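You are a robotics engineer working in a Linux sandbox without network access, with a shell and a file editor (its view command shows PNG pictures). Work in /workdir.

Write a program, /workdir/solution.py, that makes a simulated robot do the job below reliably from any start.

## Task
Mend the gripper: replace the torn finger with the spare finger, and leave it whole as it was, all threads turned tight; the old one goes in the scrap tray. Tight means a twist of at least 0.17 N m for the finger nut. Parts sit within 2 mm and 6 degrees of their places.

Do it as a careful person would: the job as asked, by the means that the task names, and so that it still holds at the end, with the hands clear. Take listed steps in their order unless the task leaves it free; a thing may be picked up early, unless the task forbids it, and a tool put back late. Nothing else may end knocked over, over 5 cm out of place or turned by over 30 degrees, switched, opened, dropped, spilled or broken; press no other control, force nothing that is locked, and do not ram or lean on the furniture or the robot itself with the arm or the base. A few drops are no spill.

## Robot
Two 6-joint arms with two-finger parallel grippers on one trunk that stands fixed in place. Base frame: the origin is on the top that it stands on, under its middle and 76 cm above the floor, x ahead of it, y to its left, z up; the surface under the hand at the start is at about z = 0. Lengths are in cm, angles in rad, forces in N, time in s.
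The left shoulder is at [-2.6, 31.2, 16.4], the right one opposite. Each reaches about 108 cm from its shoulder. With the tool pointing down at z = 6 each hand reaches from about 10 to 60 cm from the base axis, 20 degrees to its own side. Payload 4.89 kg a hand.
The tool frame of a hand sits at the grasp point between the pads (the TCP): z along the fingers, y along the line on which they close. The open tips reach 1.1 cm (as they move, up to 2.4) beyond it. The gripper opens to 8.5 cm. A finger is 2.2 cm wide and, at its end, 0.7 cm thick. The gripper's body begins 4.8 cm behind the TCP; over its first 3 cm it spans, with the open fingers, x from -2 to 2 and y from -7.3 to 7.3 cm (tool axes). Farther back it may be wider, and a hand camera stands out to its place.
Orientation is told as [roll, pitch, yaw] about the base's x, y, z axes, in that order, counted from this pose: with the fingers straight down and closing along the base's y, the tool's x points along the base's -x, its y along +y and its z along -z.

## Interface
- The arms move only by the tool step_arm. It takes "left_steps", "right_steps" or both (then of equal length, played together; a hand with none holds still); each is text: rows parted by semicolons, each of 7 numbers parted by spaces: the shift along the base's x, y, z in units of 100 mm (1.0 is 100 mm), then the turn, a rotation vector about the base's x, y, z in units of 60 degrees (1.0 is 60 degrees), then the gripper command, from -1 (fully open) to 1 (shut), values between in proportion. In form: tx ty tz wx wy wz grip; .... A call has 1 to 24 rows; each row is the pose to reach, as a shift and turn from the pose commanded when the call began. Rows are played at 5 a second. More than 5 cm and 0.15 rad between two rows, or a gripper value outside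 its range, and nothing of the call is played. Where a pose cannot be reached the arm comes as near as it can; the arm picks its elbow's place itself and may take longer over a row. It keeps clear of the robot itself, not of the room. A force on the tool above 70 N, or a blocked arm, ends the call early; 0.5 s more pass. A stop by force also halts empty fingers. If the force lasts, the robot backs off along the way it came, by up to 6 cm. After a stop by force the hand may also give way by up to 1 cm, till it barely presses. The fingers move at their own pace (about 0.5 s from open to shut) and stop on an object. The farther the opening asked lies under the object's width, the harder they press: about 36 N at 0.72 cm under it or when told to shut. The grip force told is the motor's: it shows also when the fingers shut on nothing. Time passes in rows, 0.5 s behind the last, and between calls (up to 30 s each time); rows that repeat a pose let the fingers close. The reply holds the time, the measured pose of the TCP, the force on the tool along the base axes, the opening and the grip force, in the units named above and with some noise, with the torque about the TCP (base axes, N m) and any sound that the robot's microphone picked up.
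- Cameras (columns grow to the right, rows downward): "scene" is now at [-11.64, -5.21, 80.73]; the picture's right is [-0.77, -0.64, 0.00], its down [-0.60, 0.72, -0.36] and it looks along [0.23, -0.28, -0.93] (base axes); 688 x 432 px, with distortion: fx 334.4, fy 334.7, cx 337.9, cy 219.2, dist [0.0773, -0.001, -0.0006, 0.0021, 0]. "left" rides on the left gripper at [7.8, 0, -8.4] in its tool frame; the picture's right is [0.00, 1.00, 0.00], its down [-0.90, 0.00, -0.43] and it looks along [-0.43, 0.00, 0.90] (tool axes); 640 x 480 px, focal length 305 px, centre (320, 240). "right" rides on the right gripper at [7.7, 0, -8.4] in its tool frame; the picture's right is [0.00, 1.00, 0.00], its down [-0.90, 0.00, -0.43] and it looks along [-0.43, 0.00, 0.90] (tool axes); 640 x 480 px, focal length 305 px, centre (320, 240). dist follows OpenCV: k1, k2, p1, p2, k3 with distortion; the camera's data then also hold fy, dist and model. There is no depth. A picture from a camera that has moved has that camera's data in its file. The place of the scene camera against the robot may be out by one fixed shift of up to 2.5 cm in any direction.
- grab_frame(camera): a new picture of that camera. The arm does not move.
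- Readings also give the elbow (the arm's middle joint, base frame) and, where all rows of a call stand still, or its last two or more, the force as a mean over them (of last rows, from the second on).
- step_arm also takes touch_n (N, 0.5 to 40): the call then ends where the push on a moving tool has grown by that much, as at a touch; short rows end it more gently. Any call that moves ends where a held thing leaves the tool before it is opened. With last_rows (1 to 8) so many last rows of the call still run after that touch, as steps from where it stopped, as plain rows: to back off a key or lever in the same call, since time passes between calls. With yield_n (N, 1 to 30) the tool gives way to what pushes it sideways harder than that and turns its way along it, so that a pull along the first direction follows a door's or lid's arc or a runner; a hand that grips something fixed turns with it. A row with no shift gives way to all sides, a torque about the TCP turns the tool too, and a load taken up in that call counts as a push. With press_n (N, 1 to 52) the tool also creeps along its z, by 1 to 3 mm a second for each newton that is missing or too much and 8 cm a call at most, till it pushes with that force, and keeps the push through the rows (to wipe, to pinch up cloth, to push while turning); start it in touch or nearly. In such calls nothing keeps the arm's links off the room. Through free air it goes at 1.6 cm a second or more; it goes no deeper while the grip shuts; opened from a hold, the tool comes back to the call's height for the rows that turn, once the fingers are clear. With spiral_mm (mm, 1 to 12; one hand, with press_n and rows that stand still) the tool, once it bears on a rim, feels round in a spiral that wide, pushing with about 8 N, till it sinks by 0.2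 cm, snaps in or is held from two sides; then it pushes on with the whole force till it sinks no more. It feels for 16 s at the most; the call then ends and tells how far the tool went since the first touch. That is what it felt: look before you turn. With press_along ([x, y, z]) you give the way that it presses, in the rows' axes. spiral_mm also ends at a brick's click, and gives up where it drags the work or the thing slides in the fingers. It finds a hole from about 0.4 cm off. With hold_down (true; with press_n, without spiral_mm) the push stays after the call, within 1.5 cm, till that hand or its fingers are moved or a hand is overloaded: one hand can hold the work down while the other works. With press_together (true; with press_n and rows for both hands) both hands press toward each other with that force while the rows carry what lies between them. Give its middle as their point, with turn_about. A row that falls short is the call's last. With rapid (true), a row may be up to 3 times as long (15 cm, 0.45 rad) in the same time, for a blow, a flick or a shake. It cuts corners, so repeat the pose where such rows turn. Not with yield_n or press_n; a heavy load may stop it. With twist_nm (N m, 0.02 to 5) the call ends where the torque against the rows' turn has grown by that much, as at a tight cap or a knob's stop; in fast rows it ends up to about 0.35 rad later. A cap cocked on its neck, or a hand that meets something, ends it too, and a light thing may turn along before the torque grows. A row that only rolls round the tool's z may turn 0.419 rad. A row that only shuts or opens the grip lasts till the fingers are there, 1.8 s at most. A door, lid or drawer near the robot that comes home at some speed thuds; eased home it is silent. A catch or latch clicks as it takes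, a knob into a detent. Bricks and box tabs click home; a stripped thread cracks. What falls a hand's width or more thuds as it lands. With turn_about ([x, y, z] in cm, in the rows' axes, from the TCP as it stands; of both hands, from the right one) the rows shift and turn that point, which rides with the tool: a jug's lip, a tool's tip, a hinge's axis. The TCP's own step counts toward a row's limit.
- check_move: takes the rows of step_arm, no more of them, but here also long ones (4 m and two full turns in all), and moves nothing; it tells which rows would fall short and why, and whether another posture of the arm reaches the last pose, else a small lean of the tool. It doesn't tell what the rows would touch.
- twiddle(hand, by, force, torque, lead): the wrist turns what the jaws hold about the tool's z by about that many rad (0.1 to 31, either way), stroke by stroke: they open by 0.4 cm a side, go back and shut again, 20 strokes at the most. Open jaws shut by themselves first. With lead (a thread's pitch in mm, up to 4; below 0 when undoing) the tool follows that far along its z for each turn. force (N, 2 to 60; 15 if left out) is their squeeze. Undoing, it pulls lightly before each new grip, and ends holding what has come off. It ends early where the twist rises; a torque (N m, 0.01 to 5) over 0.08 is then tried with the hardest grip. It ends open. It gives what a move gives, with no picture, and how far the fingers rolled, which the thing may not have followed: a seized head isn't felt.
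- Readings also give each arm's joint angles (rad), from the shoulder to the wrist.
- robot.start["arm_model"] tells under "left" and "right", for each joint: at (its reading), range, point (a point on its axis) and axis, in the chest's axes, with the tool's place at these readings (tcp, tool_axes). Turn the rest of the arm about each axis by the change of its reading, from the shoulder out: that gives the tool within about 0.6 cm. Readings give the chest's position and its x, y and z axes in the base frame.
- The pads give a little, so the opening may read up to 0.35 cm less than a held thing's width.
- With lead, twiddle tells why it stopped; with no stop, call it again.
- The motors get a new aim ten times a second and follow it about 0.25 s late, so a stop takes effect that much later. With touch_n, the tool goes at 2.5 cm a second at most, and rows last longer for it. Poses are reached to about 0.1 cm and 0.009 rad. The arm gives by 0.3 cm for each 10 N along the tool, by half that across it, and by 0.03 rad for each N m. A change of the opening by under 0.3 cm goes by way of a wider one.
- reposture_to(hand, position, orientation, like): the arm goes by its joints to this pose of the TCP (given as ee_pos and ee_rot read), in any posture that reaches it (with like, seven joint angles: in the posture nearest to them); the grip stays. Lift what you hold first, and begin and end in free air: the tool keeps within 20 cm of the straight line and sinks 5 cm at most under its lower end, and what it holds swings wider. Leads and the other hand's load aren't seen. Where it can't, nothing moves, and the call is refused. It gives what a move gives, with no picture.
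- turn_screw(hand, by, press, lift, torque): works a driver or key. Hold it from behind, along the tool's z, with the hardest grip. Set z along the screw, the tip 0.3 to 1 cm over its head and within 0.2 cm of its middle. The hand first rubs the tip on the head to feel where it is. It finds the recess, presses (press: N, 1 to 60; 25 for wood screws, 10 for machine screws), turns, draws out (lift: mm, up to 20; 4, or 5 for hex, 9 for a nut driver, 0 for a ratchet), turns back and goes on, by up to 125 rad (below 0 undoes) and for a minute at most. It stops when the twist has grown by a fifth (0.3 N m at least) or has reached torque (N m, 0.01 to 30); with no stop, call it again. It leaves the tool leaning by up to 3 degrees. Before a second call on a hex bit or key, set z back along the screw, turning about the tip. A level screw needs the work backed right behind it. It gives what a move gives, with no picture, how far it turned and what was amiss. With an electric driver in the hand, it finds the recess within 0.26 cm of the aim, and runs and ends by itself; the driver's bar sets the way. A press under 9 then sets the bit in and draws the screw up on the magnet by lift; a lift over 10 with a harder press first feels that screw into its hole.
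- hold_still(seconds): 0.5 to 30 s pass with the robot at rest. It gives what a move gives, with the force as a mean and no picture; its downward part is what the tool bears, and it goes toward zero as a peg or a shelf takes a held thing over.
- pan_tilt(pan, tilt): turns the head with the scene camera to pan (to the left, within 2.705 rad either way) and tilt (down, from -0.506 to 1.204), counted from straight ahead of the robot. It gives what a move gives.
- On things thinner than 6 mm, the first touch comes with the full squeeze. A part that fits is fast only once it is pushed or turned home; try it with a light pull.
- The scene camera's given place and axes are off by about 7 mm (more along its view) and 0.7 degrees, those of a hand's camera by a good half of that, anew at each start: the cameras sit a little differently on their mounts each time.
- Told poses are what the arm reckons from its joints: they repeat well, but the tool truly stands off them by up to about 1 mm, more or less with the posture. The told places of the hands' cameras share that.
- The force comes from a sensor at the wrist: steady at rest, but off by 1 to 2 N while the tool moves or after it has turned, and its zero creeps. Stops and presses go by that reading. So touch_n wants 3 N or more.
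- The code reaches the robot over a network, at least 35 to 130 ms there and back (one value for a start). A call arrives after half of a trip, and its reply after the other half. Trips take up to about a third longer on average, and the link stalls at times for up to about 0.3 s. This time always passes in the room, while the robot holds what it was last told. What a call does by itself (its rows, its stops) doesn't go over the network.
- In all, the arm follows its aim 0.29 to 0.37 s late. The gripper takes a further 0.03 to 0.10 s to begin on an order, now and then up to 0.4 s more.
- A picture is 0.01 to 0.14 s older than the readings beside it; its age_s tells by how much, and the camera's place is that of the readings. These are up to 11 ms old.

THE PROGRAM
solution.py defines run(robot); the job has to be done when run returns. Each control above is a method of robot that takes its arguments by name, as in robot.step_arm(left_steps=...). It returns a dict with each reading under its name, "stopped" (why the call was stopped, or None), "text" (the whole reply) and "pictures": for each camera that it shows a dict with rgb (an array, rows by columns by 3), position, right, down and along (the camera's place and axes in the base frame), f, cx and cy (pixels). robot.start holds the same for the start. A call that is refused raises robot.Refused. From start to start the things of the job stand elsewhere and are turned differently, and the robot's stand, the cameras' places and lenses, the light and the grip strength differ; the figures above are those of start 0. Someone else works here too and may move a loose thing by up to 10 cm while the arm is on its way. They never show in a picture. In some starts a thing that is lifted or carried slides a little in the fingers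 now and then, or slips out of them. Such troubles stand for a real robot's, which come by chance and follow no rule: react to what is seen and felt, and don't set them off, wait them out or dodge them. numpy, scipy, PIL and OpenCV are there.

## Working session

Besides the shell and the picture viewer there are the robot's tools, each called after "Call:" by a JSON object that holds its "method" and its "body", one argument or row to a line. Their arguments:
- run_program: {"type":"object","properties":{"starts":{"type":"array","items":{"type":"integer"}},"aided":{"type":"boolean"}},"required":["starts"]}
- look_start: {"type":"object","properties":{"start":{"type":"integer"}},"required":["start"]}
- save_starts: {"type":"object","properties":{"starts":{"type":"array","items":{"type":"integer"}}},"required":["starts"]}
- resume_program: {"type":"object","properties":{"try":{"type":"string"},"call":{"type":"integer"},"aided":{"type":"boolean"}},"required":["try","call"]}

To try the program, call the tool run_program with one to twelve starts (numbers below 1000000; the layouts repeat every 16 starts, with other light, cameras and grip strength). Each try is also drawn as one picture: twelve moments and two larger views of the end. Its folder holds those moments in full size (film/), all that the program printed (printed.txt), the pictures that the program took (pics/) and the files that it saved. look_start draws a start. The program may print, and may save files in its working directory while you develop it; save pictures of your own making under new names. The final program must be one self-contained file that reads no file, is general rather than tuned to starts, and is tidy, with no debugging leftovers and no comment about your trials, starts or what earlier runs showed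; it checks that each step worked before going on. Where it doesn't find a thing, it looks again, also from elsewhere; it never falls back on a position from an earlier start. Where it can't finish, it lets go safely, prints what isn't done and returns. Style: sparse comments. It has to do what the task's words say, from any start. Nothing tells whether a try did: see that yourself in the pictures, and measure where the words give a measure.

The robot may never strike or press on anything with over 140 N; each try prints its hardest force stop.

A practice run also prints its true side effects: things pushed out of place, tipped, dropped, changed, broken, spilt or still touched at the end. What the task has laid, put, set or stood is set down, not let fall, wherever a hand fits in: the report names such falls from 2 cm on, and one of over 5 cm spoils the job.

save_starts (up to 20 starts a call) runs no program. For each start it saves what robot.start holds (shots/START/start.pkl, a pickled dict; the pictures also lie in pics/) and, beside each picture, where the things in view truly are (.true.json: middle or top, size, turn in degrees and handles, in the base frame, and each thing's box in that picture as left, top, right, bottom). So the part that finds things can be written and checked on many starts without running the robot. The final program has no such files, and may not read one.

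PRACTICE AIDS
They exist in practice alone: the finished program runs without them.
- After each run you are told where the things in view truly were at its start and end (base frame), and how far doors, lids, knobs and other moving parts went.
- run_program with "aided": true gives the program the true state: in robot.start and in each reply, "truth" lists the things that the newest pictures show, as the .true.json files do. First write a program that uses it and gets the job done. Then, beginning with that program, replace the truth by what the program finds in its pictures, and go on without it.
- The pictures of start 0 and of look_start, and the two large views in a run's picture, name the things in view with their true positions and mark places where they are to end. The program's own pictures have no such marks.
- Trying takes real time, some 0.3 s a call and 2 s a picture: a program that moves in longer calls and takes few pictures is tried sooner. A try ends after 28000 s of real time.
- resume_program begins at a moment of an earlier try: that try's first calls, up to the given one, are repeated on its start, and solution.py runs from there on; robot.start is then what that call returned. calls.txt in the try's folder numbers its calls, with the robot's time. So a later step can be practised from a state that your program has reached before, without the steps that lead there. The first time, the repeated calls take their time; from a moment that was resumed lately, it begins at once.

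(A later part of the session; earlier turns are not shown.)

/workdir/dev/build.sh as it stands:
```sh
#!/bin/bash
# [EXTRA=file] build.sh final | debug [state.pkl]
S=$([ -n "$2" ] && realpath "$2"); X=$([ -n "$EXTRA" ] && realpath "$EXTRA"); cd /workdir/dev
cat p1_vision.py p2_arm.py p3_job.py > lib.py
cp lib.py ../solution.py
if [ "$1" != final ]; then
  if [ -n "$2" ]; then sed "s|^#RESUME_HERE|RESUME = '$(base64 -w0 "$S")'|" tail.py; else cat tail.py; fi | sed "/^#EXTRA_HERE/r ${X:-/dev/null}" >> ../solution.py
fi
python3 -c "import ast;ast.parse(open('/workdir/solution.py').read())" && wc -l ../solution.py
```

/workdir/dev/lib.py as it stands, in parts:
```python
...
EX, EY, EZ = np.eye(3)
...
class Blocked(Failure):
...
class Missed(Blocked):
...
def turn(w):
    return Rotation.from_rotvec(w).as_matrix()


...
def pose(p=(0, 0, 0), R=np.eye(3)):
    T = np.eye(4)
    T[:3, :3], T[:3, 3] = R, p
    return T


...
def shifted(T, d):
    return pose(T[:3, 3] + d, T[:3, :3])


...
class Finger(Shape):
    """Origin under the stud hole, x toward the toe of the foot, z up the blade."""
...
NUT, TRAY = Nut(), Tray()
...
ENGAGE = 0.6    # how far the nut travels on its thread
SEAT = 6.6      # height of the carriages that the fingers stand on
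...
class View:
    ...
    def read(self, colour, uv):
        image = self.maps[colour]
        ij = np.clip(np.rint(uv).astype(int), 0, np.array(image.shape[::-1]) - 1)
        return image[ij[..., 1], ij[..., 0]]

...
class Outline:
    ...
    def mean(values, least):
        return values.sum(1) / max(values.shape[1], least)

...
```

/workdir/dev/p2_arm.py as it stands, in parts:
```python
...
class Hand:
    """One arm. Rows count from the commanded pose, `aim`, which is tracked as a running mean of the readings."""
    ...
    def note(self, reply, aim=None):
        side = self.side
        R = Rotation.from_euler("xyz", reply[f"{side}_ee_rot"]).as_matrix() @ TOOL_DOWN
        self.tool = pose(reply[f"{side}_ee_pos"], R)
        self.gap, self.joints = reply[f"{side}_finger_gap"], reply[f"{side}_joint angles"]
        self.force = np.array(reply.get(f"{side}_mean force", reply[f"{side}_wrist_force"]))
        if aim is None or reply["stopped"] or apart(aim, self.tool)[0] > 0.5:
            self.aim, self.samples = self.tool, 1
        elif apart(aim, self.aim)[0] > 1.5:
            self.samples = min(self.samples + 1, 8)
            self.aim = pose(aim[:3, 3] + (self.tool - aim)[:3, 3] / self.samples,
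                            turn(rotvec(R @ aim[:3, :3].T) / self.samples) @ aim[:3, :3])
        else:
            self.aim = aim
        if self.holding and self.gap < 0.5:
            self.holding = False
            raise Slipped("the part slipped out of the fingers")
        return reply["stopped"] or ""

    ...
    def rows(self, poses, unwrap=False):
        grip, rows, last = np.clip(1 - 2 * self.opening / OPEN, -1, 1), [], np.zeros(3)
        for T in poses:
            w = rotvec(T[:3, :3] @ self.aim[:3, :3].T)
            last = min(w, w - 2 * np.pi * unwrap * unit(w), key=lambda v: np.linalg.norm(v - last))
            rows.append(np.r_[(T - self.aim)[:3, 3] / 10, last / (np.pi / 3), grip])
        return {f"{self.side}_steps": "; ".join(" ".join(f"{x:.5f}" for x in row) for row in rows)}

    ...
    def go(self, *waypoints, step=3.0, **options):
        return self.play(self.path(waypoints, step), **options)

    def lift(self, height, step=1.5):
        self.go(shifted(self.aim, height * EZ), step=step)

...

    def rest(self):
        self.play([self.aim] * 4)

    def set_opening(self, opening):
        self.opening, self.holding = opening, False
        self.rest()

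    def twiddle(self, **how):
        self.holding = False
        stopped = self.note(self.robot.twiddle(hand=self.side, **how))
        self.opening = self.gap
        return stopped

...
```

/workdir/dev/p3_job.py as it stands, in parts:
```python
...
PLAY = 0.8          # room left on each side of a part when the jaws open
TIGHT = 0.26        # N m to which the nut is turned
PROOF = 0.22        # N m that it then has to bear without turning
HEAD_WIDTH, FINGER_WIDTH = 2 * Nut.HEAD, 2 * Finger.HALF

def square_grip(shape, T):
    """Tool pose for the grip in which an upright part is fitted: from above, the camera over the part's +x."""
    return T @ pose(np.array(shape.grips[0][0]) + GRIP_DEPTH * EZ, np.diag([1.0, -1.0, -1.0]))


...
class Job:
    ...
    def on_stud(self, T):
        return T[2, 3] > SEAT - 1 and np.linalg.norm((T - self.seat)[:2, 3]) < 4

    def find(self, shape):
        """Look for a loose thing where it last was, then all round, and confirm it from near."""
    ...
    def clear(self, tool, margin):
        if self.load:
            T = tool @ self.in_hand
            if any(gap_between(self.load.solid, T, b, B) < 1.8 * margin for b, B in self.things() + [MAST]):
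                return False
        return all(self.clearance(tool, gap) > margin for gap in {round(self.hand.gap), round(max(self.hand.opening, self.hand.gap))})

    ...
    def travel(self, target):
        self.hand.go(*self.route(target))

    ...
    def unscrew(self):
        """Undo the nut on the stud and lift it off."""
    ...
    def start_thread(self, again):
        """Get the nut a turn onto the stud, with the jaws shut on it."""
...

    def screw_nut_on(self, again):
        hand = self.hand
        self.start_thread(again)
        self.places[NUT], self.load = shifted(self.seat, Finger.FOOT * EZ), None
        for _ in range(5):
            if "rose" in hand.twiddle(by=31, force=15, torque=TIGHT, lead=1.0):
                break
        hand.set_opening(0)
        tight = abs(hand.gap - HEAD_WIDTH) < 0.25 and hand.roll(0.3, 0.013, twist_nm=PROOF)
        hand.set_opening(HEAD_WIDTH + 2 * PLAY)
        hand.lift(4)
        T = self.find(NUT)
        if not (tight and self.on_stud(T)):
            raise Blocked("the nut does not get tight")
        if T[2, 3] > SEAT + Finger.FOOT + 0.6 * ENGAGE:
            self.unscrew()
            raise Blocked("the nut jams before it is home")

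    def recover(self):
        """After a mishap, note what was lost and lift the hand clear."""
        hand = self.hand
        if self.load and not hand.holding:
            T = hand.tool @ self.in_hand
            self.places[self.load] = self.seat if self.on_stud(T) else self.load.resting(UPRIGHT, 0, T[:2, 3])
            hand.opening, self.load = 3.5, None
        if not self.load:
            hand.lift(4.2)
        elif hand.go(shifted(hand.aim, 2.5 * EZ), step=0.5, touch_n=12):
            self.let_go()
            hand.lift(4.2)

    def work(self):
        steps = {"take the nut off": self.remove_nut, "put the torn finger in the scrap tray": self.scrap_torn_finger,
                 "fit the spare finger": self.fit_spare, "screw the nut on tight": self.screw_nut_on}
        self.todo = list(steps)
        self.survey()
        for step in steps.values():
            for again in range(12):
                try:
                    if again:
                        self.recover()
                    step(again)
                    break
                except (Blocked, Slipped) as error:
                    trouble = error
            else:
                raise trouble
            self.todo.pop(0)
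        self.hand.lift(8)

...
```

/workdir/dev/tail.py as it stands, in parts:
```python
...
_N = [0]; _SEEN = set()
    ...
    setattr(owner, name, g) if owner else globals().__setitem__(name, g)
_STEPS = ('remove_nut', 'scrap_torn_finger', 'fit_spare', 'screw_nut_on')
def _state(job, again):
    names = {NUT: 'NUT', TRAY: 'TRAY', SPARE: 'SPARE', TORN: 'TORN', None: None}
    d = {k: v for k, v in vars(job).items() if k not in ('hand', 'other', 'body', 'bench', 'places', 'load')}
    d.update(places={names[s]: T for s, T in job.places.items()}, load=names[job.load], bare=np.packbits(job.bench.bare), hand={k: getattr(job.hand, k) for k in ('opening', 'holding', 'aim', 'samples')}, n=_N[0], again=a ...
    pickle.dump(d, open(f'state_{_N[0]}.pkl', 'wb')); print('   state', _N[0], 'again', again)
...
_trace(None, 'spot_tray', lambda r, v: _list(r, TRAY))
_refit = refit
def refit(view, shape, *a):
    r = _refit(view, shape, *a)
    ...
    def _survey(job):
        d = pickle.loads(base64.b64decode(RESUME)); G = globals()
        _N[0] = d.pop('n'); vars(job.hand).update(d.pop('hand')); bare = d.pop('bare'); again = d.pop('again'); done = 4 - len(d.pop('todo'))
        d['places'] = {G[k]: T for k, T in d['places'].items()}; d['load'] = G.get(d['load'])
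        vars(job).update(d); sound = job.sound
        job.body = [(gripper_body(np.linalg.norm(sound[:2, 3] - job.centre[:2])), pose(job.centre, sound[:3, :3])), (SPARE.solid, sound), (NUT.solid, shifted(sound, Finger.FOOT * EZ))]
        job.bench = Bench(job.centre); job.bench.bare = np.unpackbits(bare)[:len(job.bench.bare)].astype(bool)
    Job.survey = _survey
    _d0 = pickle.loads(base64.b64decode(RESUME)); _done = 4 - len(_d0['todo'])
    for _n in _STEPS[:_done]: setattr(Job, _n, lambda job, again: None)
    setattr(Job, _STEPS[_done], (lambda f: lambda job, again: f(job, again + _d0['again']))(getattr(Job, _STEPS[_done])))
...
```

```bash
cd /workdir; cp dev/p2_arm.py dev/p2_arm.bak16; cp dev/p3_job.py dev/p3_job.bak16; python3 - <<'E'
import re
p='dev/p2_arm.py'; s=open(p).read()
s=s.replace('''        self.force = np.array(reply.get(f"{side}_mean force", reply[f"{side}_wrist_force"]))
''','''        self.force = np.array(reply.get(f"{side}_mean force", reply[f"{side}_wrist_force"]))
        self.twist = -R[:, 2] @ reply[f"{side}_moment"]
''')
s=s.replace('''    def rest(self):
''','''    def twist_against(self, angle):
        """Roll by a small angle and return the torque that opposes it."""
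        T = self.aim @ pose(R=turn(angle * EZ))
        self.note(self.robot.step_arm(**self.rows([T])), T)
        return self.twist

    def rest(self):
''')
open(p,'w').write(s)
p='dev/p3_job.py'; s=open(p).read()
s=s.replace('''TIGHT = 0.26        # N m to which the nut is turned
PROOF = 0.22        # N m that it then has to bear without turning
''','''TIGHT = 0.22        # N m to which the nuts are turned
''')
a=s.index('    def screw_nut_on(self, again):'); b=s.index('    def recover(self):')
s=s[:a]+'''    def tighten(self):
        """Turn the nut between the open jaws on in small steps. Returns whether it comes to bear a steady twist."""
        hand, start, zeros, twists = self.hand, self.hand.aim, [], [0, 0]
        for _ in range(6):
            hand.go(start)
            zeros.append(hand.twist)
            hand.set_opening(0)
            if abs(hand.gap - HEAD_WIDTH) > 0.25:
                hand.set_opening(HEAD_WIDTH + 2 * PLAY)
                raise Missed("the jaws missed the nut")
            for _ in range(6):
                twists.append(hand.twist_against(0.03) - np.mean(zeros))
                if tight := np.median(twists[-3:]) >= TIGHT:
                    break
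            hand.set_opening(HEAD_WIDTH + 1.0)
            if tight:
                return True
            zeros.append(hand.twist)
        return False

    def screw_home(self):
        """Run the nut between the jaws down its thread and tighten it. Returns whether it is tight."""
        return any("rose" in self.hand.twiddle(by=31, force=15, torque=TIGHT, lead=1.0) and self.tighten() for _ in range(6))

    def screw_nut_on(self, again):
        self.start_thread(again)
        self.places[NUT], self.load = shifted(self.seat, Finger.FOOT * EZ), None
        tight = self.screw_home()
        self.hand.lift(4)
        T = self.find(NUT)
        if not (tight and self.on_stud(T)):
            raise Blocked("the nut does not get tight")
        if T[2, 3] > SEAT + Finger.FOOT + 0.6 * ENGAGE:
            self.unscrew()
            raise Blocked("the nut jams before it is home")

    def tighten_other_nut(self, again):
        hand, tool = self.hand, square_grip(NUT, shifted(self.sound, Finger.FOOT * EZ))
        hand.opening = HEAD_WIDTH + 2 * PLAY
        self.travel(shifted(tool, 4.2 * EZ))
        if hand.go(tool, step=0.5, touch_n=5):
            raise Blocked("the jaws met something at the other nut")
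        if not (self.tighten() or self.screw_home()):
            raise Blocked("the other nut does not get tight")
        hand.lift(4)

'''+s[b:]
s=s.replace('''                 "fit the spare finger": self.fit_spare, "screw the nut on tight": self.screw_nut_on}''',
'''                 "fit the spare finger": self.fit_spare, "screw the nut on tight": self.screw_nut_on,
                 "tighten the other finger's nut": self.tighten_other_nut,
                 "see that the torn finger is still in the tray": self.scrap_torn_finger}''')
open(p,'w').write(s)
p='dev/tail.py'; s=open(p).read()
s=s.replace("'screw_nut_on')\n","'screw_nut_on', 'tighten_other_nut')\n",1).replace("done = 4 - len(d.pop('todo'))","d.pop('todo')").replace("_done = 4 - len(_d0['todo'])","_done = _d0.get('total', 4) - len(_d0['todo'])").replace("n=_N[0], again=again)","n=_N[0], again=again, total=6)").replace("d.pop('todo')\n","d.pop('todo'); d.pop('total', 0)\n")
s=s.replace("    for _n in _STEPS[:_done]: setattr(Job, _n, lambda job, again: None)","    for _n in _STEPS[:_done]: setattr(Job, _n, (lambda f: lambda job, again: f(job, again) if len(job.todo) == 1 else None)(getattr(Job, _n)))")
s=s.replace("_refit = refit\n",'''_tw = Hand.twist_against; _TW = []
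def _twist(h, a): _TW.append(_tw(h, a)); return _TW[-1]
Hand.twist_against = _twist
_ti = Job.tighten
def _tighten(j):
    _TW.clear(); r = _ti(j); print('##', r, *[f"{100*x:.0f}" for x in _TW]); return r
Job.tighten = _tighten
_refit = refit
''',1)
open(p,'w').write(s)
E
dev/build.sh debug
```

```text
1564 ../solution.py
```

```bash
cd /workdir; grep -n -E '^(==|!!)|check_load|line_up|spot_on_stud|TOUCH' runs/016_start4/log.txt | sed -n '1,140p' | cut -c1-200
```

```text
25:== remove_nut
27:== unscrew
28:== grip nut
40:   check_load (0.7s): False in hand [ 0.021 -0.     3.474] pitch -0.1 -> [ 14.019 -22.042  11.516] yaw -100.1 lean 0.7
51:== set_down
54:!! travel: Blocked there is no clear way for the arm
55:!! set_down: Blocked there is no clear way for the arm
59:== set_down
63:   check_load (0.7s): True in hand [-0.884 -0.005  2.867] pitch 31.6 -> [  6.6   -26.781   4.163] yaw -134.8 lean 31.6
66:[57] 249.8 step l [6.49, -26.9, 3.33] [-0.004, 0.553, 0.785] gap 2.27 F [-0.3, -0.1, 0.4] M [0.02, -0.01, 0.02] 3 stopped in row 9 (left hand): TOUCH 
69:== scrap_torn_finger
71:== grip torn finger
78:== set_down
83:[71] 272.1 step l [12.6, 4.93, 4.85] [0.0, -0.003, 1.576] gap 1.79 F [0.0, 0.5, 0.1] M [-0.13, -0.03, 0.02] 3 stopped in row 10 (left hand): TOUCH 
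86:== find scrap tray
94:== fit_spare
96:== find spare finger
100:== fetch spare finger
101:== grip spare finger
109:== hover
113:   check_load (0.8s): True in hand [ 4.28  -0.007  4.616] pitch 3.4 -> [ 13.932 -21.91    9.604] yaw -89.9 lean 3.4
115:   line_up (0.0s): miss [ 0.02  -0.024  0.035] aim [-0.  0. -0.]
119:   check_load (0.9s): False in hand [ 4.28  -0.007  4.616] pitch 3.4 -> [ 13.995 -22.054   7.734] yaw -89.5 lean 0.1
120:[96] 309.6 step l [13.95, -17.47, 11.92] [0.003, 0.064, 1.58] gap 1.79 F [0.4, -0.5, -1.3] M [-0.04, 0.04, 0.01] 3 stopped in row 4 (left hand): TOUCH 
123:[99] 313.9 step l [13.95, -17.49, 11.83] [0.0, 0.059, 1.579] gap 1.79 F [0.1, -1.2, -0.3] M [0.02, -0.01, 0.04] 3 stopped in row 5 (left hand): TOUCH 
126:[102] 318.2 step l [13.95, -17.5, 11.73] [0.0, 0.059, 1.579] gap 1.79 F [-0.2, -0.8, -0.2] M [-0.01, -0.01, 0.0] 3 stopped in row 5 (left hand): TOUCH 
129:[105] 323.0 step l [13.93, -17.52, 11.38] [-0.003, 0.061, 1.581] gap 1.79 F [0.0, -0.9, -0.1] M [0.04, -0.08, 0.02] 3 stopped in row 7 (left hand): TOUCH 
134:   check_load (0.8s): False in hand [ 4.28  -0.007  4.616] pitch 3.4 -> [ 14.032 -22.069   7.271] yaw -89.4 lean 0.5
135:!! fit_spare: Blocked the spare finger does not go onto the stud
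136:== recover
138:== fit_spare
140:== hover
144:   check_load (0.9s): False in hand [ 4.28  -0.007  4.616] pitch 3.4 -> [ 13.864 -21.914   9.834] yaw -89.9 lean 0.3
153:   line_up (0.0s): miss [-0.052  0.052  0.068] aim [-0.  0. -0.]
154:[121] 342.5 step l [13.89, -17.36, 13.03] [0.003, 0.057, 1.573] gap 1.79 F [0.0, -0.3, 1.0] M [-0.02, 0.01, -0.02] 3 stopped in row 3 (left hand): TOUCH 
157:   check_load (0.9s): False in hand [ 4.28  -0.007  4.616] pitch 3.4 -> [ 13.893 -21.896   8.665] yaw -89.9 lean 0.2
159:== set_down
163:   check_load (0.8s): False in hand [ 4.28  -0.007  4.616] pitch 3.4 -> [  3.191 -22.312   3.499] yaw -112.2 lean 0.1
165:[130] 352.4 step l [4.87, -18.14, 4.5] [0.002, 0.056, 1.183] gap 1.79 F [-0.1, -0.2, 0.5] M [-0.01, -0.04, 0.01] 3 stopped in row 10 (left hand): TOUCH 
168:!! fit_spare: Blocked the spare finger does not go onto the stud
169:== recover
171:== fit_spare
173:== find spare finger
177:== fetch spare finger
178:== grip spare finger
186:== hover
190:   check_load (0.8s): False in hand [4.303 0.    4.394] pitch 0.3 -> [ 13.999 -22.002   9.834] yaw -89.5 lean 0.3
197:   line_up (0.0s): miss [-0.001 -0.013  0.076] aim [ 0.  0. -0.]
201:   check_load (0.8s): True in hand [4.175 0.    4.702] pitch 3.4 -> [ 13.944 -21.936   7.414] yaw -89.4 lean 2.8
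202:!! fit_spare: Blocked the spare finger does not go onto the stud
203:== recover
205:== fit_spare
207:== hover
211:   check_load (0.8s): False in hand [4.175 0.    4.702] pitch 3.4 -> [ 14.036 -21.995   9.842] yaw -89.4 lean 0.2
213:   line_up (0.0s): miss [ 0.02  -0.008  0.015] aim [ 0.  0. -0.]
217:   check_load (0.8s): False in hand [4.175 0.    4.702] pitch 3.4 -> [ 14.036 -22.035   7.722] yaw -89.4 lean 0.2
218:[162] 395.6 step l [13.99, -17.58, 10.93] [-0.002, 0.059, 1.579] gap 1.79 F [0.3, 0.6, -0.2] M [-0.08, 0.07, 0.0] 3 stopped in row 13 (left hand): TOUCH 
221:   check_load (0.7s): False in hand [4.175 0.    4.702] pitch 3.4 -> [ 14.036 -22.025   6.482] yaw -89.4 lean 0.2
226:   spot_on_stud (0.1s): [ 13.945 -22.018   6.597] yaw -89.6 lean 0.0
227:== screw_nut_on
229:== start_thread
230:== find nut
234:== fetch nut
235:== pick_up nut
236:== grip nut
248:== set_down
252:   check_load (0.7s): False in hand [ 2.645 -0.004  1.957] pitch -78.3 -> [ 14.529 -28.299   4.161] yaw 157.2 lean 78.4
254:[186] 418.7 step l [16.97, -29.3, 2.67] [0.0, 0.003, -0.393] gap 2.24 F [0.2, -0.2, 0.4] M [0.03, 0.02, -0.02] 3 stopped in row 11 (left hand): TOUCH 
257:== find nut
267:== pick_up nut
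268:== grip nut
282:== set_down
286:   check_load (0.8s): False in hand [ 1.742 -0.011  4.015] pitch -41.5 -> [  8.46  -28.39    3.457] yaw 157.6 lean 0.1
288:[215] 448.1 step l [7.2, -27.87, 4.2] [0.005, -0.723, -0.396] gap 2.24 F [-0.2, -0.4, 0.1] M [-0.03, -0.08, 0.01] 3 stopped in row 11 (left hand): TOUCH 
291:== find nut
294:!! travel: Blocked there is no clear way for the arm
302:== grip nut
310:== hover
315:   check_load (0.7s): False in hand [-0.033  0.     3.401] pitch 0.1 -> [ 13.916 -22.      9.749] yaw -89.6 lean 0.3
324:   line_up (0.0s): miss [0.044 0.014 0.041] aim [-0.  0.  0.]
325:[246] 485.9 step l [14.01, -22.03, 11.46] [0.0, 0.005, 1.578] gap 2.24 F [0.6, -0.5, 0.4] M [0.05, 0.06, 0.02] 3 stopped in row 7 (left hand): TOUCH 
327:[248] 492.0 step l [14.0, -22.05, 11.36] [0.002, -0.004, 2.864] gap 2.24 F [-0.1, 0.5, -0.6] M [-0.02, -0.03, -0.04] 5 stopped in row 5 (left hand): TOUCH 
335:== find nut
340:   spot_on_stud (0.2s): [ 13.945 -22.018   7.402] yaw -89.6 lean 0.0
```

Call:
{"method": "run_program", "body": {
  "starts": [112,113,114,104,105,106,107,109,110,111],
  "aided": true
}}

```text
start 112: the program ran to its end; ended at 582 s after 166 calls; force stops 0; side effects: none; picture: runs/020_start112/film.png
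truly, at the start (base frame, cm): gripper finger middle [14.0, -11.9, 9.0], turned 90.0 degrees; spare finger middle [2.7, -27.1, 2.4], turned -158.0 degrees; finger nut middle [14.0, -9.9, 9.0], turned -90.0 degrees; finger nut middle [14.0, -22.1, 9.0], turned -90.0 degrees; torn finger middle [14.0, -20.1, 9.0], turned -90.0 degrees; scrap top [12.8, 2.5, 0.4], turned -90.0 degrees; flux remover bottle trigger middle [29.0, -55.9, 18.0], turned to -0.0 degrees (shut 0.0, open 20.0); yellow jar lid middle [51.2, -4.4, 8.5], turned -90.0 degrees; washer jar middle [51.2, -4.4, 4.8], turned -90.0 degrees; steel washer middle [51.1, -4.5, 1.5], turned -30.0 degrees; pen pot middle [55.0, -22.0, 4.9], turned -90.0 degrees; coupler pack middle [58.3, -10.4, 2.0], turned -124.0 degrees; parts bag middle [65.6, -14.8, 5.6]; flux remover bottle middle [28.0, -53.0, 11.2], turned 110.0 degrees; sticky note pad middle [41.0, 1.1, 0.9], turned -70.0 degrees; aa battery middle [45.0, -19.8, 0.7], turned 0.0 degrees
truly, at the end (base frame, cm): gripper finger middle [14.0, -11.9, 9.0], turned 90.0 degrees; spare finger middle [14.0, -20.1, 9.0], turned -90.0 degrees; finger nut middle [14.0, -9.9, 9.0], turned -112.0 degrees; finger nut middle [14.0, -22.1, 9.0], turned 63.0 degrees; torn finger middle [12.8, 2.5, 2.8], turned -90.0 degrees; scrap top [12.8, 2.5, 0.4], turned -90.0 degrees; scrap tray middle [12.8, 2.5, 1.4], turned -90.0 degrees; eraser middle [25.0, -7.0, 0.6], turned -110.0 degrees; marker pen middle [26.0, -20.0, 0.9], turned -78.0 degrees; small screwdriver middle [36.3, 5.6, 0.7], turned -53.0 degrees; yellow jar lid middle [51.2, -4.4, 8.5], turned -90.0 degrees; aa battery middle [45.0, -19.8, 0.7], turned 0.0 degrees; sponge middle [27.0, -37.0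, 1.6]
truly, parts that move: flux remover bottle trigger turns from 0 (shut) to 20 (open) degrees: -0 at the start, -0 to -0 on the way, -0 at the end
   check_load (0.8s): True in hand [ 4.354 -0.025  4.46 ] pitch 3.5 -> [ 13.976 -22.125   9.731] yaw
## True 34 27
## True 8 9 9 12 11 14 15 15 14 12 17 15 17 18 18 21 20 16 24 23

start 113: the program ran to its end; ended at 684 s after 248 calls; force stops 0; side effects: none; picture: runs/020_start113/film.png
truly, at the start (base frame, cm): gripper finger middle [14.0, -6.9, 9.0], turned 90.0 degrees; spare finger middle [12.9, -27.4, 2.4], turned 162.0 degrees; finger nut middle [14.0, -4.9, 9.0], turned -90.0 degrees; finger nut middle [14.0, -17.1, 9.0], turned -90.0 degrees; torn finger middle [14.0, -15.1, 9.0], turned -90.0 degrees; scrap top [12.8, 7.5, 0.4], turned -90.0 degrees; flux remover bottle middle [28.0, -48.0, 11.2], turned 110.0 degrees; yellow jar lid middle [51.2, 0.6, 8.5], turned -90.0 degrees; washer jar middle [51.2, 0.6, 4.8], turned -90.0 degrees; aa battery middle [45.0, -14.8, 0.7], turned 0.0 degrees; sticky note pad middle [41.0, 6.1, 0.9], turned -70.0 degrees; steel washer middle [51.1, 0.5, 1.5], turned -30.0 degrees; preheater dial middle [47.3, -45.5, 2.7], turned to 0.0 degrees (shut 0.0, open 180.0); aa battery middle [44.6, -18.2, 0.7], turned 5.0 degrees; pen pot middle [55.0, -17.0, 4.9], turned -90.0 degrees; eraser middle [25.0, -2.0, 0.6], turned -110.0 degrees
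truly, at the end (base frame, cm): gripper finger middle [14.0, -6.9, 9.0], turned 90.0 degrees; spare finger middle [14.0, -15.1, 9.0], turned -90.0 degrees; finger nut middle [14.0, -4.9, 9.0], turned -114.0 degrees; finger nut middle [14.0, -17.1, 9.0], turned 120.0 degrees; torn finger middle [12.9, 7.4, 2.8], turned -90.0 degrees; scrap top [12.8, 7.5, 0.4], turned -90.0 degrees; scrap tray middle [12.8, 7.5, 1.4], turned -90.0 degrees; eraser middle [25.0, -2.0, 0.6], turned -110.0 degrees; marker pen middle [26.0, -15.0, 0.9], turned -78.0 degrees; small screwdriver middle [36.3, 10.6, 0.7], turned -53.0 degrees; yellow jar lid middle [51.2, 0.6, 8.5], turned -90.0 degrees; washer jar middle [51.2, 0.6, 4.8], turned -90.0 degrees; aa battery middle [45.0, -14.8, 0.7], turned 0.0 degrees; sponge middle [27.0, -32.0, 1.6]; steel washer middle [51.1, 0.5, 1.5], turned -30.0 degrees
truly, parts that move: preheater dial turns from 0 (shut) to 180 (open) degrees: 0 at the start, 0 to 0 on the way, 0 at the end
   check_load (0.8s): True in hand [ 4.265 -0.003  4.519] pitch 1.5 -> [ 13.946 -17.126   9.642] yaw
!! grip: Blocked the nut is no longer in its place
!! grip: Blocked the left arm stopped short (out of reach)
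   check_load (0.8s): True in hand [-0.197  0.005  4.475] pitch -1.0 -> [ 13.99  -16.961   8.667] ya
!! hover: Blocked the nut keeps sliding in the jaws
## True 19 20 24 17 19 20 17 19 19 23 22
## False 7 12 12 13 15 18 13 13 20 20 23 23 12 15 14 19 18 19 15 10 14 17 15 19 14 9 12 14 17 16 13 11 15 12 18 15
## True 24 18 20 18 19 19 23 23

start 114: the program ran to its end; ended at 585 s after 198 calls; force stops 0; side effects: none; picture: runs/020_start114/film.png
truly, at the start (base frame, cm): gripper finger middle [14.0, -16.9, 9.0], turned 90.0 degrees; spare finger middle [8.3, -19.5, 2.4], turned -77.0 degrees; finger nut middle [14.0, -14.9, 9.0], turned -90.0 degrees; finger nut middle [14.0, -27.1, 9.0], turned -90.0 degrees; torn finger middle [14.0, -25.1, 9.0], turned -90.0 degrees; scrap top [12.8, -2.5, 0.4], turned -90.0 degrees; yellow jar lid middle [51.2, -9.4, 8.5], turned -90.0 degrees; parts bag middle [65.6, -19.8, 5.6]; pen pot middle [55.0, -27.0, 4.9], turned -90.0 degrees; pulley pack middle [66.0, -20.5, 2.8], turned -123.0 degrees; charger plus contact middle [59.7, -35.0, 2.4], slid to -0.0 (shut 0.0, open 0.2); washer jar middle [51.2, -9.4, 4.8], turned -90.0 degrees; charger minus contact middle [54.7, -35.0, 2.4], slid to -0.0 (shut 0.0, open 0.2); cell charger middle [58.0, -35.0, 1.2], turned -90.0 degrees; parts carton middle [65.2, -13.4, 4.6], turned -124.0 degrees; coupler pack middle [58.3, -15.4, 2.0], turned -124.0 degrees
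truly, at the end (base frame, cm): gripper finger middle [14.0, -16.9, 9.0], turned 90.0 degrees; spare finger middle [14.0, -25.0, 9.0], turned -91.0 degrees; finger nut middle [14.0, -14.9, 9.0], turned -109.0 degrees; finger nut middle [14.0, -27.1, 9.0], turned 63.0 degrees; torn finger middle [12.9, -2.5, 2.8], turned -90.0 degrees; scrap top [12.8, -2.5, 0.4], turned -90.0 degrees; scrap tray middle [12.8, -2.5, 1.4], turned -90.0 degrees; eraser middle [25.0, -12.0, 0.6], turned -110.0 degrees; marker pen middle [26.0, -25.0, 0.9], turned -78.0 degrees; small screwdriver middle [36.3, 0.6, 0.7], turned -53.0 degrees; yellow pencil middle [46.4, -2.6, 0.4], turned -92.0 degrees; yellow jar lid middle [51.2, -9.4, 8.5], turned -90.0 degrees; aa battery middle [45.0, -24.8, 0.7], turned 0.0 degrees; sponge middle [27.0, -42.0, 1.6]
truly, parts that move: charger plus contact slides from 0 (shut) to 2 (open) mm: -0 at the start, -0 to -0 on the way, -0 at the end; charger minus contact slides from 0 (shut) to 2 (open) mm: -0 at the start, -0 to -0 on the way, -0 at the end
   check_load (0.8s): True in hand [-0.046  0.001  3.38 ] pitch -0.0 -> [ 14.062 -27.122  11.54 ] ya
## True 31 24
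## True 10 12 11 12 13 15 15 16 14 23 19 23

start 104: the program ran to its end; ended at 588 s after 178 calls; force stops 0; side effects: none; picture: runs/020_start104/film.png
truly, at the start (base frame, cm): gripper finger middle [14.0, -7.0, 9.0], turned 90.0 degrees; spare finger middle [12.1, -22.9, 2.4], turned 177.0 degrees; finger nut middle [14.0, -4.9, 9.0], turned -90.0 degrees; finger nut middle [14.0, -17.1, 9.0], turned -90.0 degrees; torn finger middle [14.0, -15.1, 9.0], turned -90.0 degrees; scrap top [12.8, 7.5, 0.4], turned -90.0 degrees; flux remover bottle trigger middle [29.0, -50.9, 18.0], turned to -0.0 degrees (shut 0.0, open 20.0); yellow jar lid middle [51.2, 0.6, 8.5], turned -90.0 degrees; washer jar middle [51.2, 0.6, 4.8], turned -90.0 degrees; aa battery middle [45.0, -14.8, 0.7], turned 0.0 degrees; flux remover bottle middle [28.0, -48.0, 11.2], turned 110.0 degrees; sticky note pad middle [41.0, 6.1, 0.9], turned -70.0 degrees; steel washer middle [51.1, 0.5, 1.5], turned -30.0 degrees; aa battery middle [44.6, -18.2, 0.7], turned 5.0 degrees; pen pot middle [55.0, -17.0, 4.9], turned -90.0 degrees; eraser middle [25.0, -2.0, 0.6], turned -110.0 degrees
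truly, at the end (base frame, cm): gripper finger middle [14.0, -7.0, 9.0], turned 90.0 degrees; spare finger middle [14.0, -15.1, 9.0], turned -90.0 degrees; finger nut middle [14.0, -4.9, 9.0], turned -114.0 degrees; finger nut middle [14.0, -17.1, 9.0], turned 43.0 degrees; torn finger middle [12.9, 7.4, 2.8], turned -91.0 degrees; scrap top [12.8, 7.5, 0.4], turned -90.0 degrees; scrap tray middle [12.8, 7.5, 1.4], turned -90.0 degrees; eraser middle [25.0, -2.0, 0.6], turned -110.0 degrees; marker pen middle [26.0, -15.0, 0.9], turned -78.0 degrees; small screwdriver middle [36.3, 10.6, 0.7], turned -53.0 degrees; sticky note pad middle [41.0, 6.1, 0.9], turned -70.0 degrees; yellow pencil middle [46.4, 7.4, 0.4], turned -92.0 degrees; yellow jar lid middle [51.2, 0.6, 8.5], turned -90.0 degrees; washer jar middle [51.2, 0.6, 4.8], turned -90.0 degrees; aa battery middle [45.0, -14.8, 0.7], turned 0.0 degrees; sponge middle [27.0, -32.0, 1.6]
truly, parts that move: flux remover bottle trigger turns from 0 (shut) to 20 (open) degrees: -0 at the start, -0 to -0 on the way, -0 at the end
## True 18 10 18
## True 9 10 11 12 16 13 20 18 11 23 22 23 21 24 27

start 105: the program ran to its end; ended at 798 s after 385 calls; force stops 0; side effects: none; picture: runs/020_start105/film.png
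truly, at the start (base frame, cm): gripper finger middle [14.0, -7.0, 9.0], turned 90.0 degrees; spare finger middle [10.5, -23.4, 2.4], turned 171.0 degrees; finger nut middle [14.0, -4.9, 9.0], turned -90.0 degrees; finger nut middle [14.0, -17.1, 9.0], turned -90.0 degrees; torn finger middle [14.0, -15.1, 9.0], turned -90.0 degrees; scrap top [12.8, 7.5, 0.4], turned -90.0 degrees; flux remover bottle trigger middle [29.0, -50.9, 18.0], turned to -0.0 degrees (shut 0.0, open 20.0); yellow jar lid middle [51.2, 0.6, 8.5], turned -90.0 degrees; flux remover bottle middle [28.0, -48.0, 11.2], turned 110.0 degrees; washer jar middle [51.2, 0.6, 4.8], turned -90.0 degrees; preheater dial middle [47.3, -45.5, 2.7], turned to 0.0 degrees (shut 0.0, open 180.0); steel washer middle [51.1, 0.5, 1.5], turned -30.0 degrees; coupler pack middle [58.3, -5.4, 2.0], turned -124.0 degrees; pen pot middle [55.0, -17.0, 4.9], turned -90.0 degrees; sticky note pad middle [41.0, 6.1, 0.9], turned -70.0 degrees; parts bag middle [65.6, -9.9, 5.6]
truly, at the end (base frame, cm): gripper finger middle [14.0, -7.0, 9.0], turned 90.0 degrees; spare finger middle [14.0, -15.1, 9.0], turned -90.0 degrees; finger nut middle [14.0, -4.9, 9.0], turned -119.0 degrees; finger nut middle [14.0, -17.1, 9.0], turned 43.0 degrees; torn finger middle [12.8, 7.5, 2.8], turned -90.0 degrees; scrap top [12.8, 7.5, 0.4], turned -90.0 degrees; scrap tray middle [12.8, 7.5, 1.4], turned -90.0 degrees; eraser middle [25.0, -2.0, 0.6], turned -110.0 degrees; marker pen middle [26.1, -14.8, 0.9], turned -73.0 degrees; small screwdriver middle [36.3, 10.6, 0.7], turned -53.0 degrees; sticky note pad middle [41.0, 6.1, 0.9], turned -70.0 degrees; yellow jar lid middle [51.2, 0.6, 8.5], turned -90.0 degrees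; washer jar middle [51.2, 0.6, 4.8], turned -90.0 degrees; aa battery middle [45.0, -14.8, 0.7], turned 0.0 degrees; sponge middle [27.0, -32.0, 1.6]; steel washer middle [51.1, 0.5, 1.5], turned -30.0 degrees
truly, parts that move: flux remover bottle trigger turns from 0 (shut) to 20 (open) degrees: -0 at the start, -0 to -0 on the way, -0 at the end; preheater dial turns from 0 (shut) to 180 (open) degrees: 0 at the start, 0 to 0 on the way, 0 at the end
   check_load (0.7s): True in hand [-0.07   0.002  3.548] pitch 2.0 -> [ 13.969 -17.052  11.473] yaw
!! hover: Slipped the part slipped out of the fingers
!! set_down: Slipped the part slipped out of the fingers
!! fit_spare: Blocked the spare finger does not go onto the stud
   check_load (0.9s): True in hand [4.222 0.    4.681] pitch 2.8 -> [ 14.023 -17.009   9.52 ] yaw -8
   check_load (0.8s): True in hand [1.662 0.023 4.46 ] pitch -47.7 -> [ 14.36  -24.005   3.295] yaw 
   check_load (0.8s): True in hand [0.927 0.    4.255] pitch 1.2 -> [ 14.005 -18.167   8.942] yaw -8
!! hover: Blocked the nut keeps sliding in the jaws
## True 23 23 23 25 22 21 19 22 23 21 26 22 17 21 19 26 22 27
## False 8 6 8 12 15 10 14 15 13 16 19 19 13 12 14 17 14 21 14 10 13 13 17 19 18 16 13 12 16 17 18 15 15 12 14 12
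## True 21 18 16 20 20 20 23 18 21 20 17 19 19 18 23 20 15 18 11 16 20 26 18 17 12 17 20 21 23

start 106: the program ran to its end; ended at 639 s after 196 calls; force stops 0; side effects: none; picture: runs/020_start106/film.png
truly, at the start (base frame, cm): gripper finger middle [14.0, -7.0, 9.0], turned 90.0 degrees; spare finger middle [13.1, -25.3, 2.4], turned -167.0 degrees; finger nut middle [14.0, -4.9, 9.0], turned -90.0 degrees; finger nut middle [14.0, -17.1, 9.0], turned -90.0 degrees; torn finger middle [14.0, -15.1, 9.0], turned -90.0 degrees; scrap top [12.8, 7.5, 0.4], turned -90.0 degrees; yellow jar lid middle [51.2, 0.6, 8.5], turned -90.0 degrees; washer jar middle [51.2, 0.6, 4.8], turned -90.0 degrees; pen pot middle [55.0, -17.0, 4.9], turned -90.0 degrees; flux remover bottle trigger middle [29.0, -50.9, 18.0], turned to -0.0 degrees (shut 0.0, open 20.0); parts bag middle [65.6, -9.9, 5.6]; aa battery middle [45.0, -14.8, 0.7], turned 0.0 degrees; steel washer middle [51.1, 0.5, 1.5], turned -30.0 degrees; coupler pack middle [58.3, -5.4, 2.0], turned -124.0 degrees; steel washer middle [51.2, 0.5, 0.9], turned -70.0 degrees; aa battery middle [44.6, -18.2, 0.7], turned 5.0 degrees
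truly, at the end (base frame, cm): gripper finger middle [14.0, -7.0, 9.0], turned 90.0 degrees; spare finger middle [14.0, -15.0, 9.0], turned -90.0 degrees; finger nut middle [14.0, -4.9, 9.0], turned -114.0 degrees; finger nut middle [14.0, -17.1, 9.0], turned 41.0 degrees; torn finger middle [12.8, 7.5, 2.8], turned -89.0 degrees; scrap top [12.8, 7.5, 0.4], turned -90.0 degrees; scrap tray middle [12.8, 7.5, 1.4], turned -90.0 degrees; eraser middle [25.0, -2.0, 0.6], turned -110.0 degrees; marker pen middle [26.0, -15.0, 0.9], turned -78.0 degrees; small screwdriver middle [36.3, 10.6, 0.7], turned -53.0 degrees; flux remover bottle trigger middle [29.0, -50.9, 18.0], turned to -0.0 degrees (shut 0.0, open 20.0); sticky note pad middle [41.0, 6.1, 0.9], turned -70.0 degrees; yellow pencil middle [46.4, 7.4, 0.4], turned -92.0 degrees; yellow jar lid middle [51.2, 0.6, 8.5], turned -90.0 degrees; washer jar middle [51.2, 0.6, 4.8], turned -90.0 degrees; aa battery middle [45.0, -14.8, 0.7], turned 0.0 degrees
truly, parts that move: flux remover bottle trigger turns from 0 (shut) to 20 (open) degrees: -0 at the start, -0 to -0 on the way, -0 at the end
   check_load (0.7s): True in hand [-0.135  0.008  3.487] pitch 0.3 -> [ 14.003 -16.902  11.404] yaw
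## True 23 20 25
## False 9 10 10 11 12 14 16 17 15 19 20 22 19 11 16 16 18 16 13 13 14 14 18 19 17 18 16 15 16 16 15 19 17 14 13 18
## True 29 23

start 107: the program ran to its end; ended at 617 s after 207 calls; force stops 0; side effects: none; picture: runs/020_start107/film.png
truly, at the start (base frame, cm): gripper finger middle [14.0, -11.9, 9.0], turned 90.0 degrees; spare finger middle [7.8, -23.3, 2.4], turned -90.0 degrees; finger nut middle [14.0, -9.9, 9.0], turned -90.0 degrees; finger nut middle [14.0, -22.1, 9.0], turned -90.0 degrees; torn finger middle [14.0, -20.1, 9.0], turned -90.0 degrees; scrap top [12.8, 2.5, 0.4], turned -90.0 degrees; flux remover bottle middle [28.0, -53.0, 11.2], turned 110.0 degrees; preheater dial middle [47.3, -50.5, 2.7], turned to 0.0 degrees (shut 0.0, open 180.0); circuit board middle [39.0, -45.0, 0.7], turned -94.0 degrees; yellow jar lid middle [51.2, -4.4, 8.5], turned -90.0 degrees; circuit board middle [39.0, -34.0, 0.7], turned -84.0 degrees; sponge middle [27.0, -37.0, 1.6]; washer jar middle [51.2, -4.4, 4.8], turned -90.0 degrees; charger plus contact middle [59.7, -30.0, 2.4], slid to -0.0 (shut 0.0, open 0.2); aa battery middle [44.3, -26.2, 0.7], turned 10.0 degrees; cell charger middle [58.0, -30.0, 1.2], turned -90.0 degrees
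truly, at the end (base frame, cm): gripper finger middle [14.0, -11.9, 9.0], turned 90.0 degrees; spare finger middle [14.0, -20.0, 9.0], turned -90.0 degrees; finger nut middle [14.0, -9.9, 9.0], turned -113.0 degrees; finger nut middle [14.0, -22.1, 9.0], turned -25.0 degrees; torn finger middle [12.8, 2.4, 2.8], turned -90.0 degrees; scrap top [12.8, 2.5, 0.4], turned -90.0 degrees; scrap tray middle [12.8, 2.5, 1.4], turned -90.0 degrees; eraser middle [25.0, -7.0, 0.6], turned -110.0 degrees; marker pen middle [26.0, -20.0, 0.9], turned -78.0 degrees; small screwdriver middle [36.3, 5.6, 0.7], turned -53.0 degrees; yellow jar lid middle [51.2, -4.4, 8.5], turned -90.0 degrees; aa battery middle [45.0, -19.8, 0.7], turned 0.0 degrees; sponge middle [27.0, -37.0, 1.6]
truly, parts that move: preheater dial turns from 0 (shut) to 180 (open) degrees: 0 at the start, 0 to 0 on the way, 0 at the end; charger plus contact slides from 0 (shut) to 2 (open) mm: -0 at the start, -0 to -0 on the way, -0 at the end
   check_load (0.7s): True in hand [-0.193 -0.003  3.482] pitch 0.3 -> [ 14.02  -21.961  11.398] yaw
!! set_down: Blocked the left arm stopped short (out of reach)
!! fit_spare: Blocked the spare finger does not go onto the stud
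## True 16 20 29 22 23 32 30
## True 8 7 8 8 12 13 16 16 10 10 14 20 21 22 19 11 14 18 25 21

start 109: the program ran to its end; ended at 765 s after 329 calls; force stops 0; side effects: none; picture: runs/020_start109/film.png
truly, at the start (base frame, cm): gripper finger middle [14.0, -6.9, 9.0], turned 90.0 degrees; spare finger middle [5.6, -9.0, 2.4], turned 153.0 degrees; finger nut middle [14.0, -4.9, 9.0], turned -90.0 degrees; finger nut middle [14.0, -17.1, 9.0], turned -90.0 degrees; torn finger middle [14.0, -15.1, 9.0], turned -90.0 degrees; scrap top [13.9, 3.2, 0.4], turned -96.0 degrees; yellow jar lid middle [51.2, 0.6, 8.5], turned -90.0 degrees; washer jar middle [51.2, 0.6, 4.8], turned -90.0 degrees; parts bag middle [65.6, -9.8, 5.6]; flux remover bottle trigger middle [29.0, -50.9, 18.0], turned to -0.0 degrees (shut 0.0, open 20.0); coupler pack middle [58.3, -5.4, 2.0], turned -124.0 degrees; parts carton middle [65.2, -3.4, 4.6], turned -124.0 degrees; parts bag middle [69.3, -0.7, 4.2]; steel washer middle [51.1, 0.5, 1.5], turned -30.0 degrees; belt pack middle [64.1, 3.3, 2.0], turned -123.0 degrees; pen pot middle [55.0, -17.0, 4.9], turned -90.0 degrees
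truly, at the end (base frame, cm): gripper finger middle [14.0, -6.9, 9.0], turned 90.0 degrees; spare finger middle [14.0, -15.1, 9.0], turned -90.0 degrees; finger nut middle [14.0, -4.9, 9.0], turned -117.0 degrees; finger nut middle [14.0, -17.1, 9.0], turned 69.0 degrees; torn finger middle [14.0, 3.2, 2.8], turned -90.0 degrees; scrap top [13.9, 3.2, 0.4], turned -96.0 degrees; scrap tray middle [13.9, 3.2, 1.4], turned -96.0 degrees; eraser middle [25.0, -2.0, 0.6], turned -110.0 degrees; marker pen middle [26.0, -15.0, 0.9], turned -78.0 degrees; sponge middle [27.0, -32.0, 1.6]; aa battery middle [45.0, -14.8, 0.7], turned 0.0 degrees; aa battery middle [44.6, -18.2, 0.7], turned 5.0 degrees; aa battery middle [44.3, -21.2, 0.7], turned 10.0 degrees
truly, parts that move: flux remover bottle trigger turns from 0 (shut) to 20 (open) degrees: -0 at the start, -0 to -0 on the way, -0 at the end
   check_load (0.9s): True in hand [4.499 0.013 4.187] pitch 1.1 -> [ 14.029 -17.178  10.   ] yaw -9
!! fit_spare: Blocked the spare finger does not go onto the stud
!! fit_spare: Blocked the spare finger does not go onto the stud
!! fit_spare: Blocked the spare finger does not go onto the stud
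!! fit_spare: Blocked the spare finger does not go onto the stud
## True 19 15 20 15 17 15 22 20 18 20 17 13 18 22 20 17 15 14 23 22 15 18 17 17 20 25 23 14 17 14 20 24 26
## False 10 11 10 11 12 17 12 17 17 13 20 22 15 14 12 12 19 17 13 16 11 15 14 17 19 13 17 10 13 17 18 18 18 12 14 15
## True 24 22 17 25 19 20 23 20 24

start 110: the program ran to its end; ended at 575 s after 167 calls; force stops 0; side effects: none; picture: runs/020_start110/film.png
truly, at the start (base frame, cm): gripper finger middle [14.0, -7.0, 9.0], turned 90.0 degrees; spare finger middle [0.6, -27.0, 2.4], turned 78.0 degrees; finger nut middle [14.0, -4.9, 9.0], turned -90.0 degrees; finger nut middle [14.0, -17.1, 9.0], turned -90.0 degrees; torn finger middle [14.0, -15.1, 9.0], turned -90.0 degrees; scrap top [12.8, 7.5, 0.4], turned -90.0 degrees; yellow jar lid middle [51.2, 0.6, 8.5], turned -90.0 degrees; washer jar middle [51.2, 0.6, 4.8], turned -90.0 degrees; flux remover bottle middle [28.0, -48.0, 11.2], turned 110.0 degrees; aa battery middle [45.0, -14.8, 0.7], turned 0.0 degrees; sticky note pad middle [41.0, 6.1, 0.9], turned -70.0 degrees; steel washer middle [51.1, 0.5, 1.5], turned -30.0 degrees; preheater dial middle [47.3, -45.5, 2.7], turned to 0.0 degrees (shut 0.0, open 180.0); pen pot middle [55.0, -17.0, 4.9], turned -90.0 degrees; aa battery middle [44.6, -18.2, 0.7], turned 5.0 degrees; eraser middle [25.0, -2.0, 0.6], turned -110.0 degrees
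truly, at the end (base frame, cm): gripper finger middle [14.0, -7.0, 9.0], turned 90.0 degrees; spare finger middle [14.0, -15.1, 9.0], turned -90.0 degrees; finger nut middle [14.0, -4.9, 9.0], turned -114.0 degrees; finger nut middle [14.0, -17.1, 9.0], turned 57.0 degrees; torn finger middle [12.8, 7.5, 2.8], turned -90.0 degrees; scrap top [12.8, 7.5, 0.4], turned -90.0 degrees; scrap tray middle [12.8, 7.5, 1.4], turned -90.0 degrees; eraser middle [25.0, -2.0, 0.6], turned -110.0 degrees; marker pen middle [26.0, -15.0, 0.9], turned -78.0 degrees; small screwdriver middle [36.3, 10.6, 0.7], turned -53.0 degrees; sticky note pad middle [41.0, 6.1, 0.9], turned -70.0 degrees; yellow jar lid middle [51.2, 0.6, 8.5], turned -90.0 degrees; washer jar middle [51.2, 0.6, 4.8], turned -90.0 degrees; aa battery middle [45.0, -14.8, 0.7], turned 0.0 degrees; sponge middle [27.0, -32.0, 1.6]; steel washer middle [51.1, 0.5, 1.5], turned -30.0 degrees
truly, parts that move: preheater dial turns from 0 (shut) to 180 (open) degrees: 0 at the start, 0 to 0 on the way, 0 at the end
   check_load (0.8s): True in hand [-0.022  0.001  3.787] pitch -1.0 -> [ 14.024 -17.016  11.403] ya
   check_load (0.9s): True in hand [4.204 0.006 4.694] pitch 2.1 -> [ 13.946 -16.96    9.515] yaw -9
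## True 27 28
## True 11 9 8 10 12 11 14 14 17 19 20 23 19 20 15 19 19 19 19 19 19 14 18 18 23 24

start 111: the program ran to its end; ended at 597 s after 174 calls; force stops 0; side effects: none; picture: runs/020_start111/film.png
truly, at the start (base frame, cm): gripper finger middle [14.0, -6.9, 9.0], turned 90.0 degrees; spare finger middle [0.0, -19.9, 2.4], turned 150.0 degrees; finger nut middle [14.0, -4.9, 9.0], turned -90.0 degrees; finger nut middle [14.0, -17.1, 9.0], turned -90.0 degrees; torn finger middle [14.0, -15.1, 9.0], turned -90.0 degrees; scrap top [12.8, 7.5, 0.4], turned -90.0 degrees; flux remover bottle trigger middle [29.0, -50.9, 18.0], turned to -0.0 degrees (shut 0.0, open 20.0); yellow jar lid middle [51.2, 0.6, 8.5], turned -90.0 degrees; flux remover bottle middle [28.0, -48.0, 11.2], turned 110.0 degrees; washer jar middle [51.2, 0.6, 4.8], turned -90.0 degrees; preheater dial middle [47.3, -45.5, 2.7], turned to 0.0 degrees (shut 0.0, open 180.0); sticky note pad middle [41.0, 6.1, 0.9], turned -70.0 degrees; steel washer middle [51.1, 0.5, 1.5], turned -30.0 degrees; aa battery middle [45.0, -14.8, 0.7], turned 0.0 degrees; eraser middle [25.0, -2.0, 0.6], turned -110.0 degrees; yellow pencil middle [46.4, 7.4, 0.4], turned -92.0 degrees
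truly, at the end (base frame, cm): gripper finger middle [14.0, -6.9, 9.0], turned 90.0 degrees; spare finger middle [14.0, -15.1, 9.0], turned -90.0 degrees; finger nut middle [14.0, -4.9, 9.0], turned -112.0 degrees; finger nut middle [14.0, -17.1, 9.0], turned 34.0 degrees; torn finger middle [12.9, 7.4, 2.8], turned -90.0 degrees; scrap top [12.8, 7.5, 0.4], turned -90.0 degrees; scrap tray middle [12.8, 7.5, 1.4], turned -90.0 degrees; eraser middle [25.0, -2.0, 0.6], turned -110.0 degrees; marker pen middle [26.0, -15.0, 0.9], turned -78.0 degrees; small screwdriver middle [36.3, 10.6, 0.7], turned -53.0 degrees; sticky note pad middle [41.0, 6.1, 0.9], turned -70.0 degrees; yellow jar lid middle [51.2, 0.6, 8.5], turned -90.0 degrees; washer jar middle [51.2, 0.6, 4.8], turned -90.0 degrees; aa battery middle [45.0, -14.8, 0.7], turned 0.0 degrees; sponge middle [27.0, -32.0, 1.6]; steel washer middle [51.1, 0.5, 1.5], turned -30.0 degrees
truly, parts that move: flux remover bottle trigger turns from 0 (shut) to 20 (open) degrees: -0 at the start, -0 to -0 on the way, -0 at the end; preheater dial turns from 0 (shut) to 180 (open) degrees: 0 at the start, 0 to 0 on the way, 0 at the end
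## True 27 31
## True 7 11 9 11 14 12 13 14 17 22 24 21 21 13 18 22 23 22 23
```

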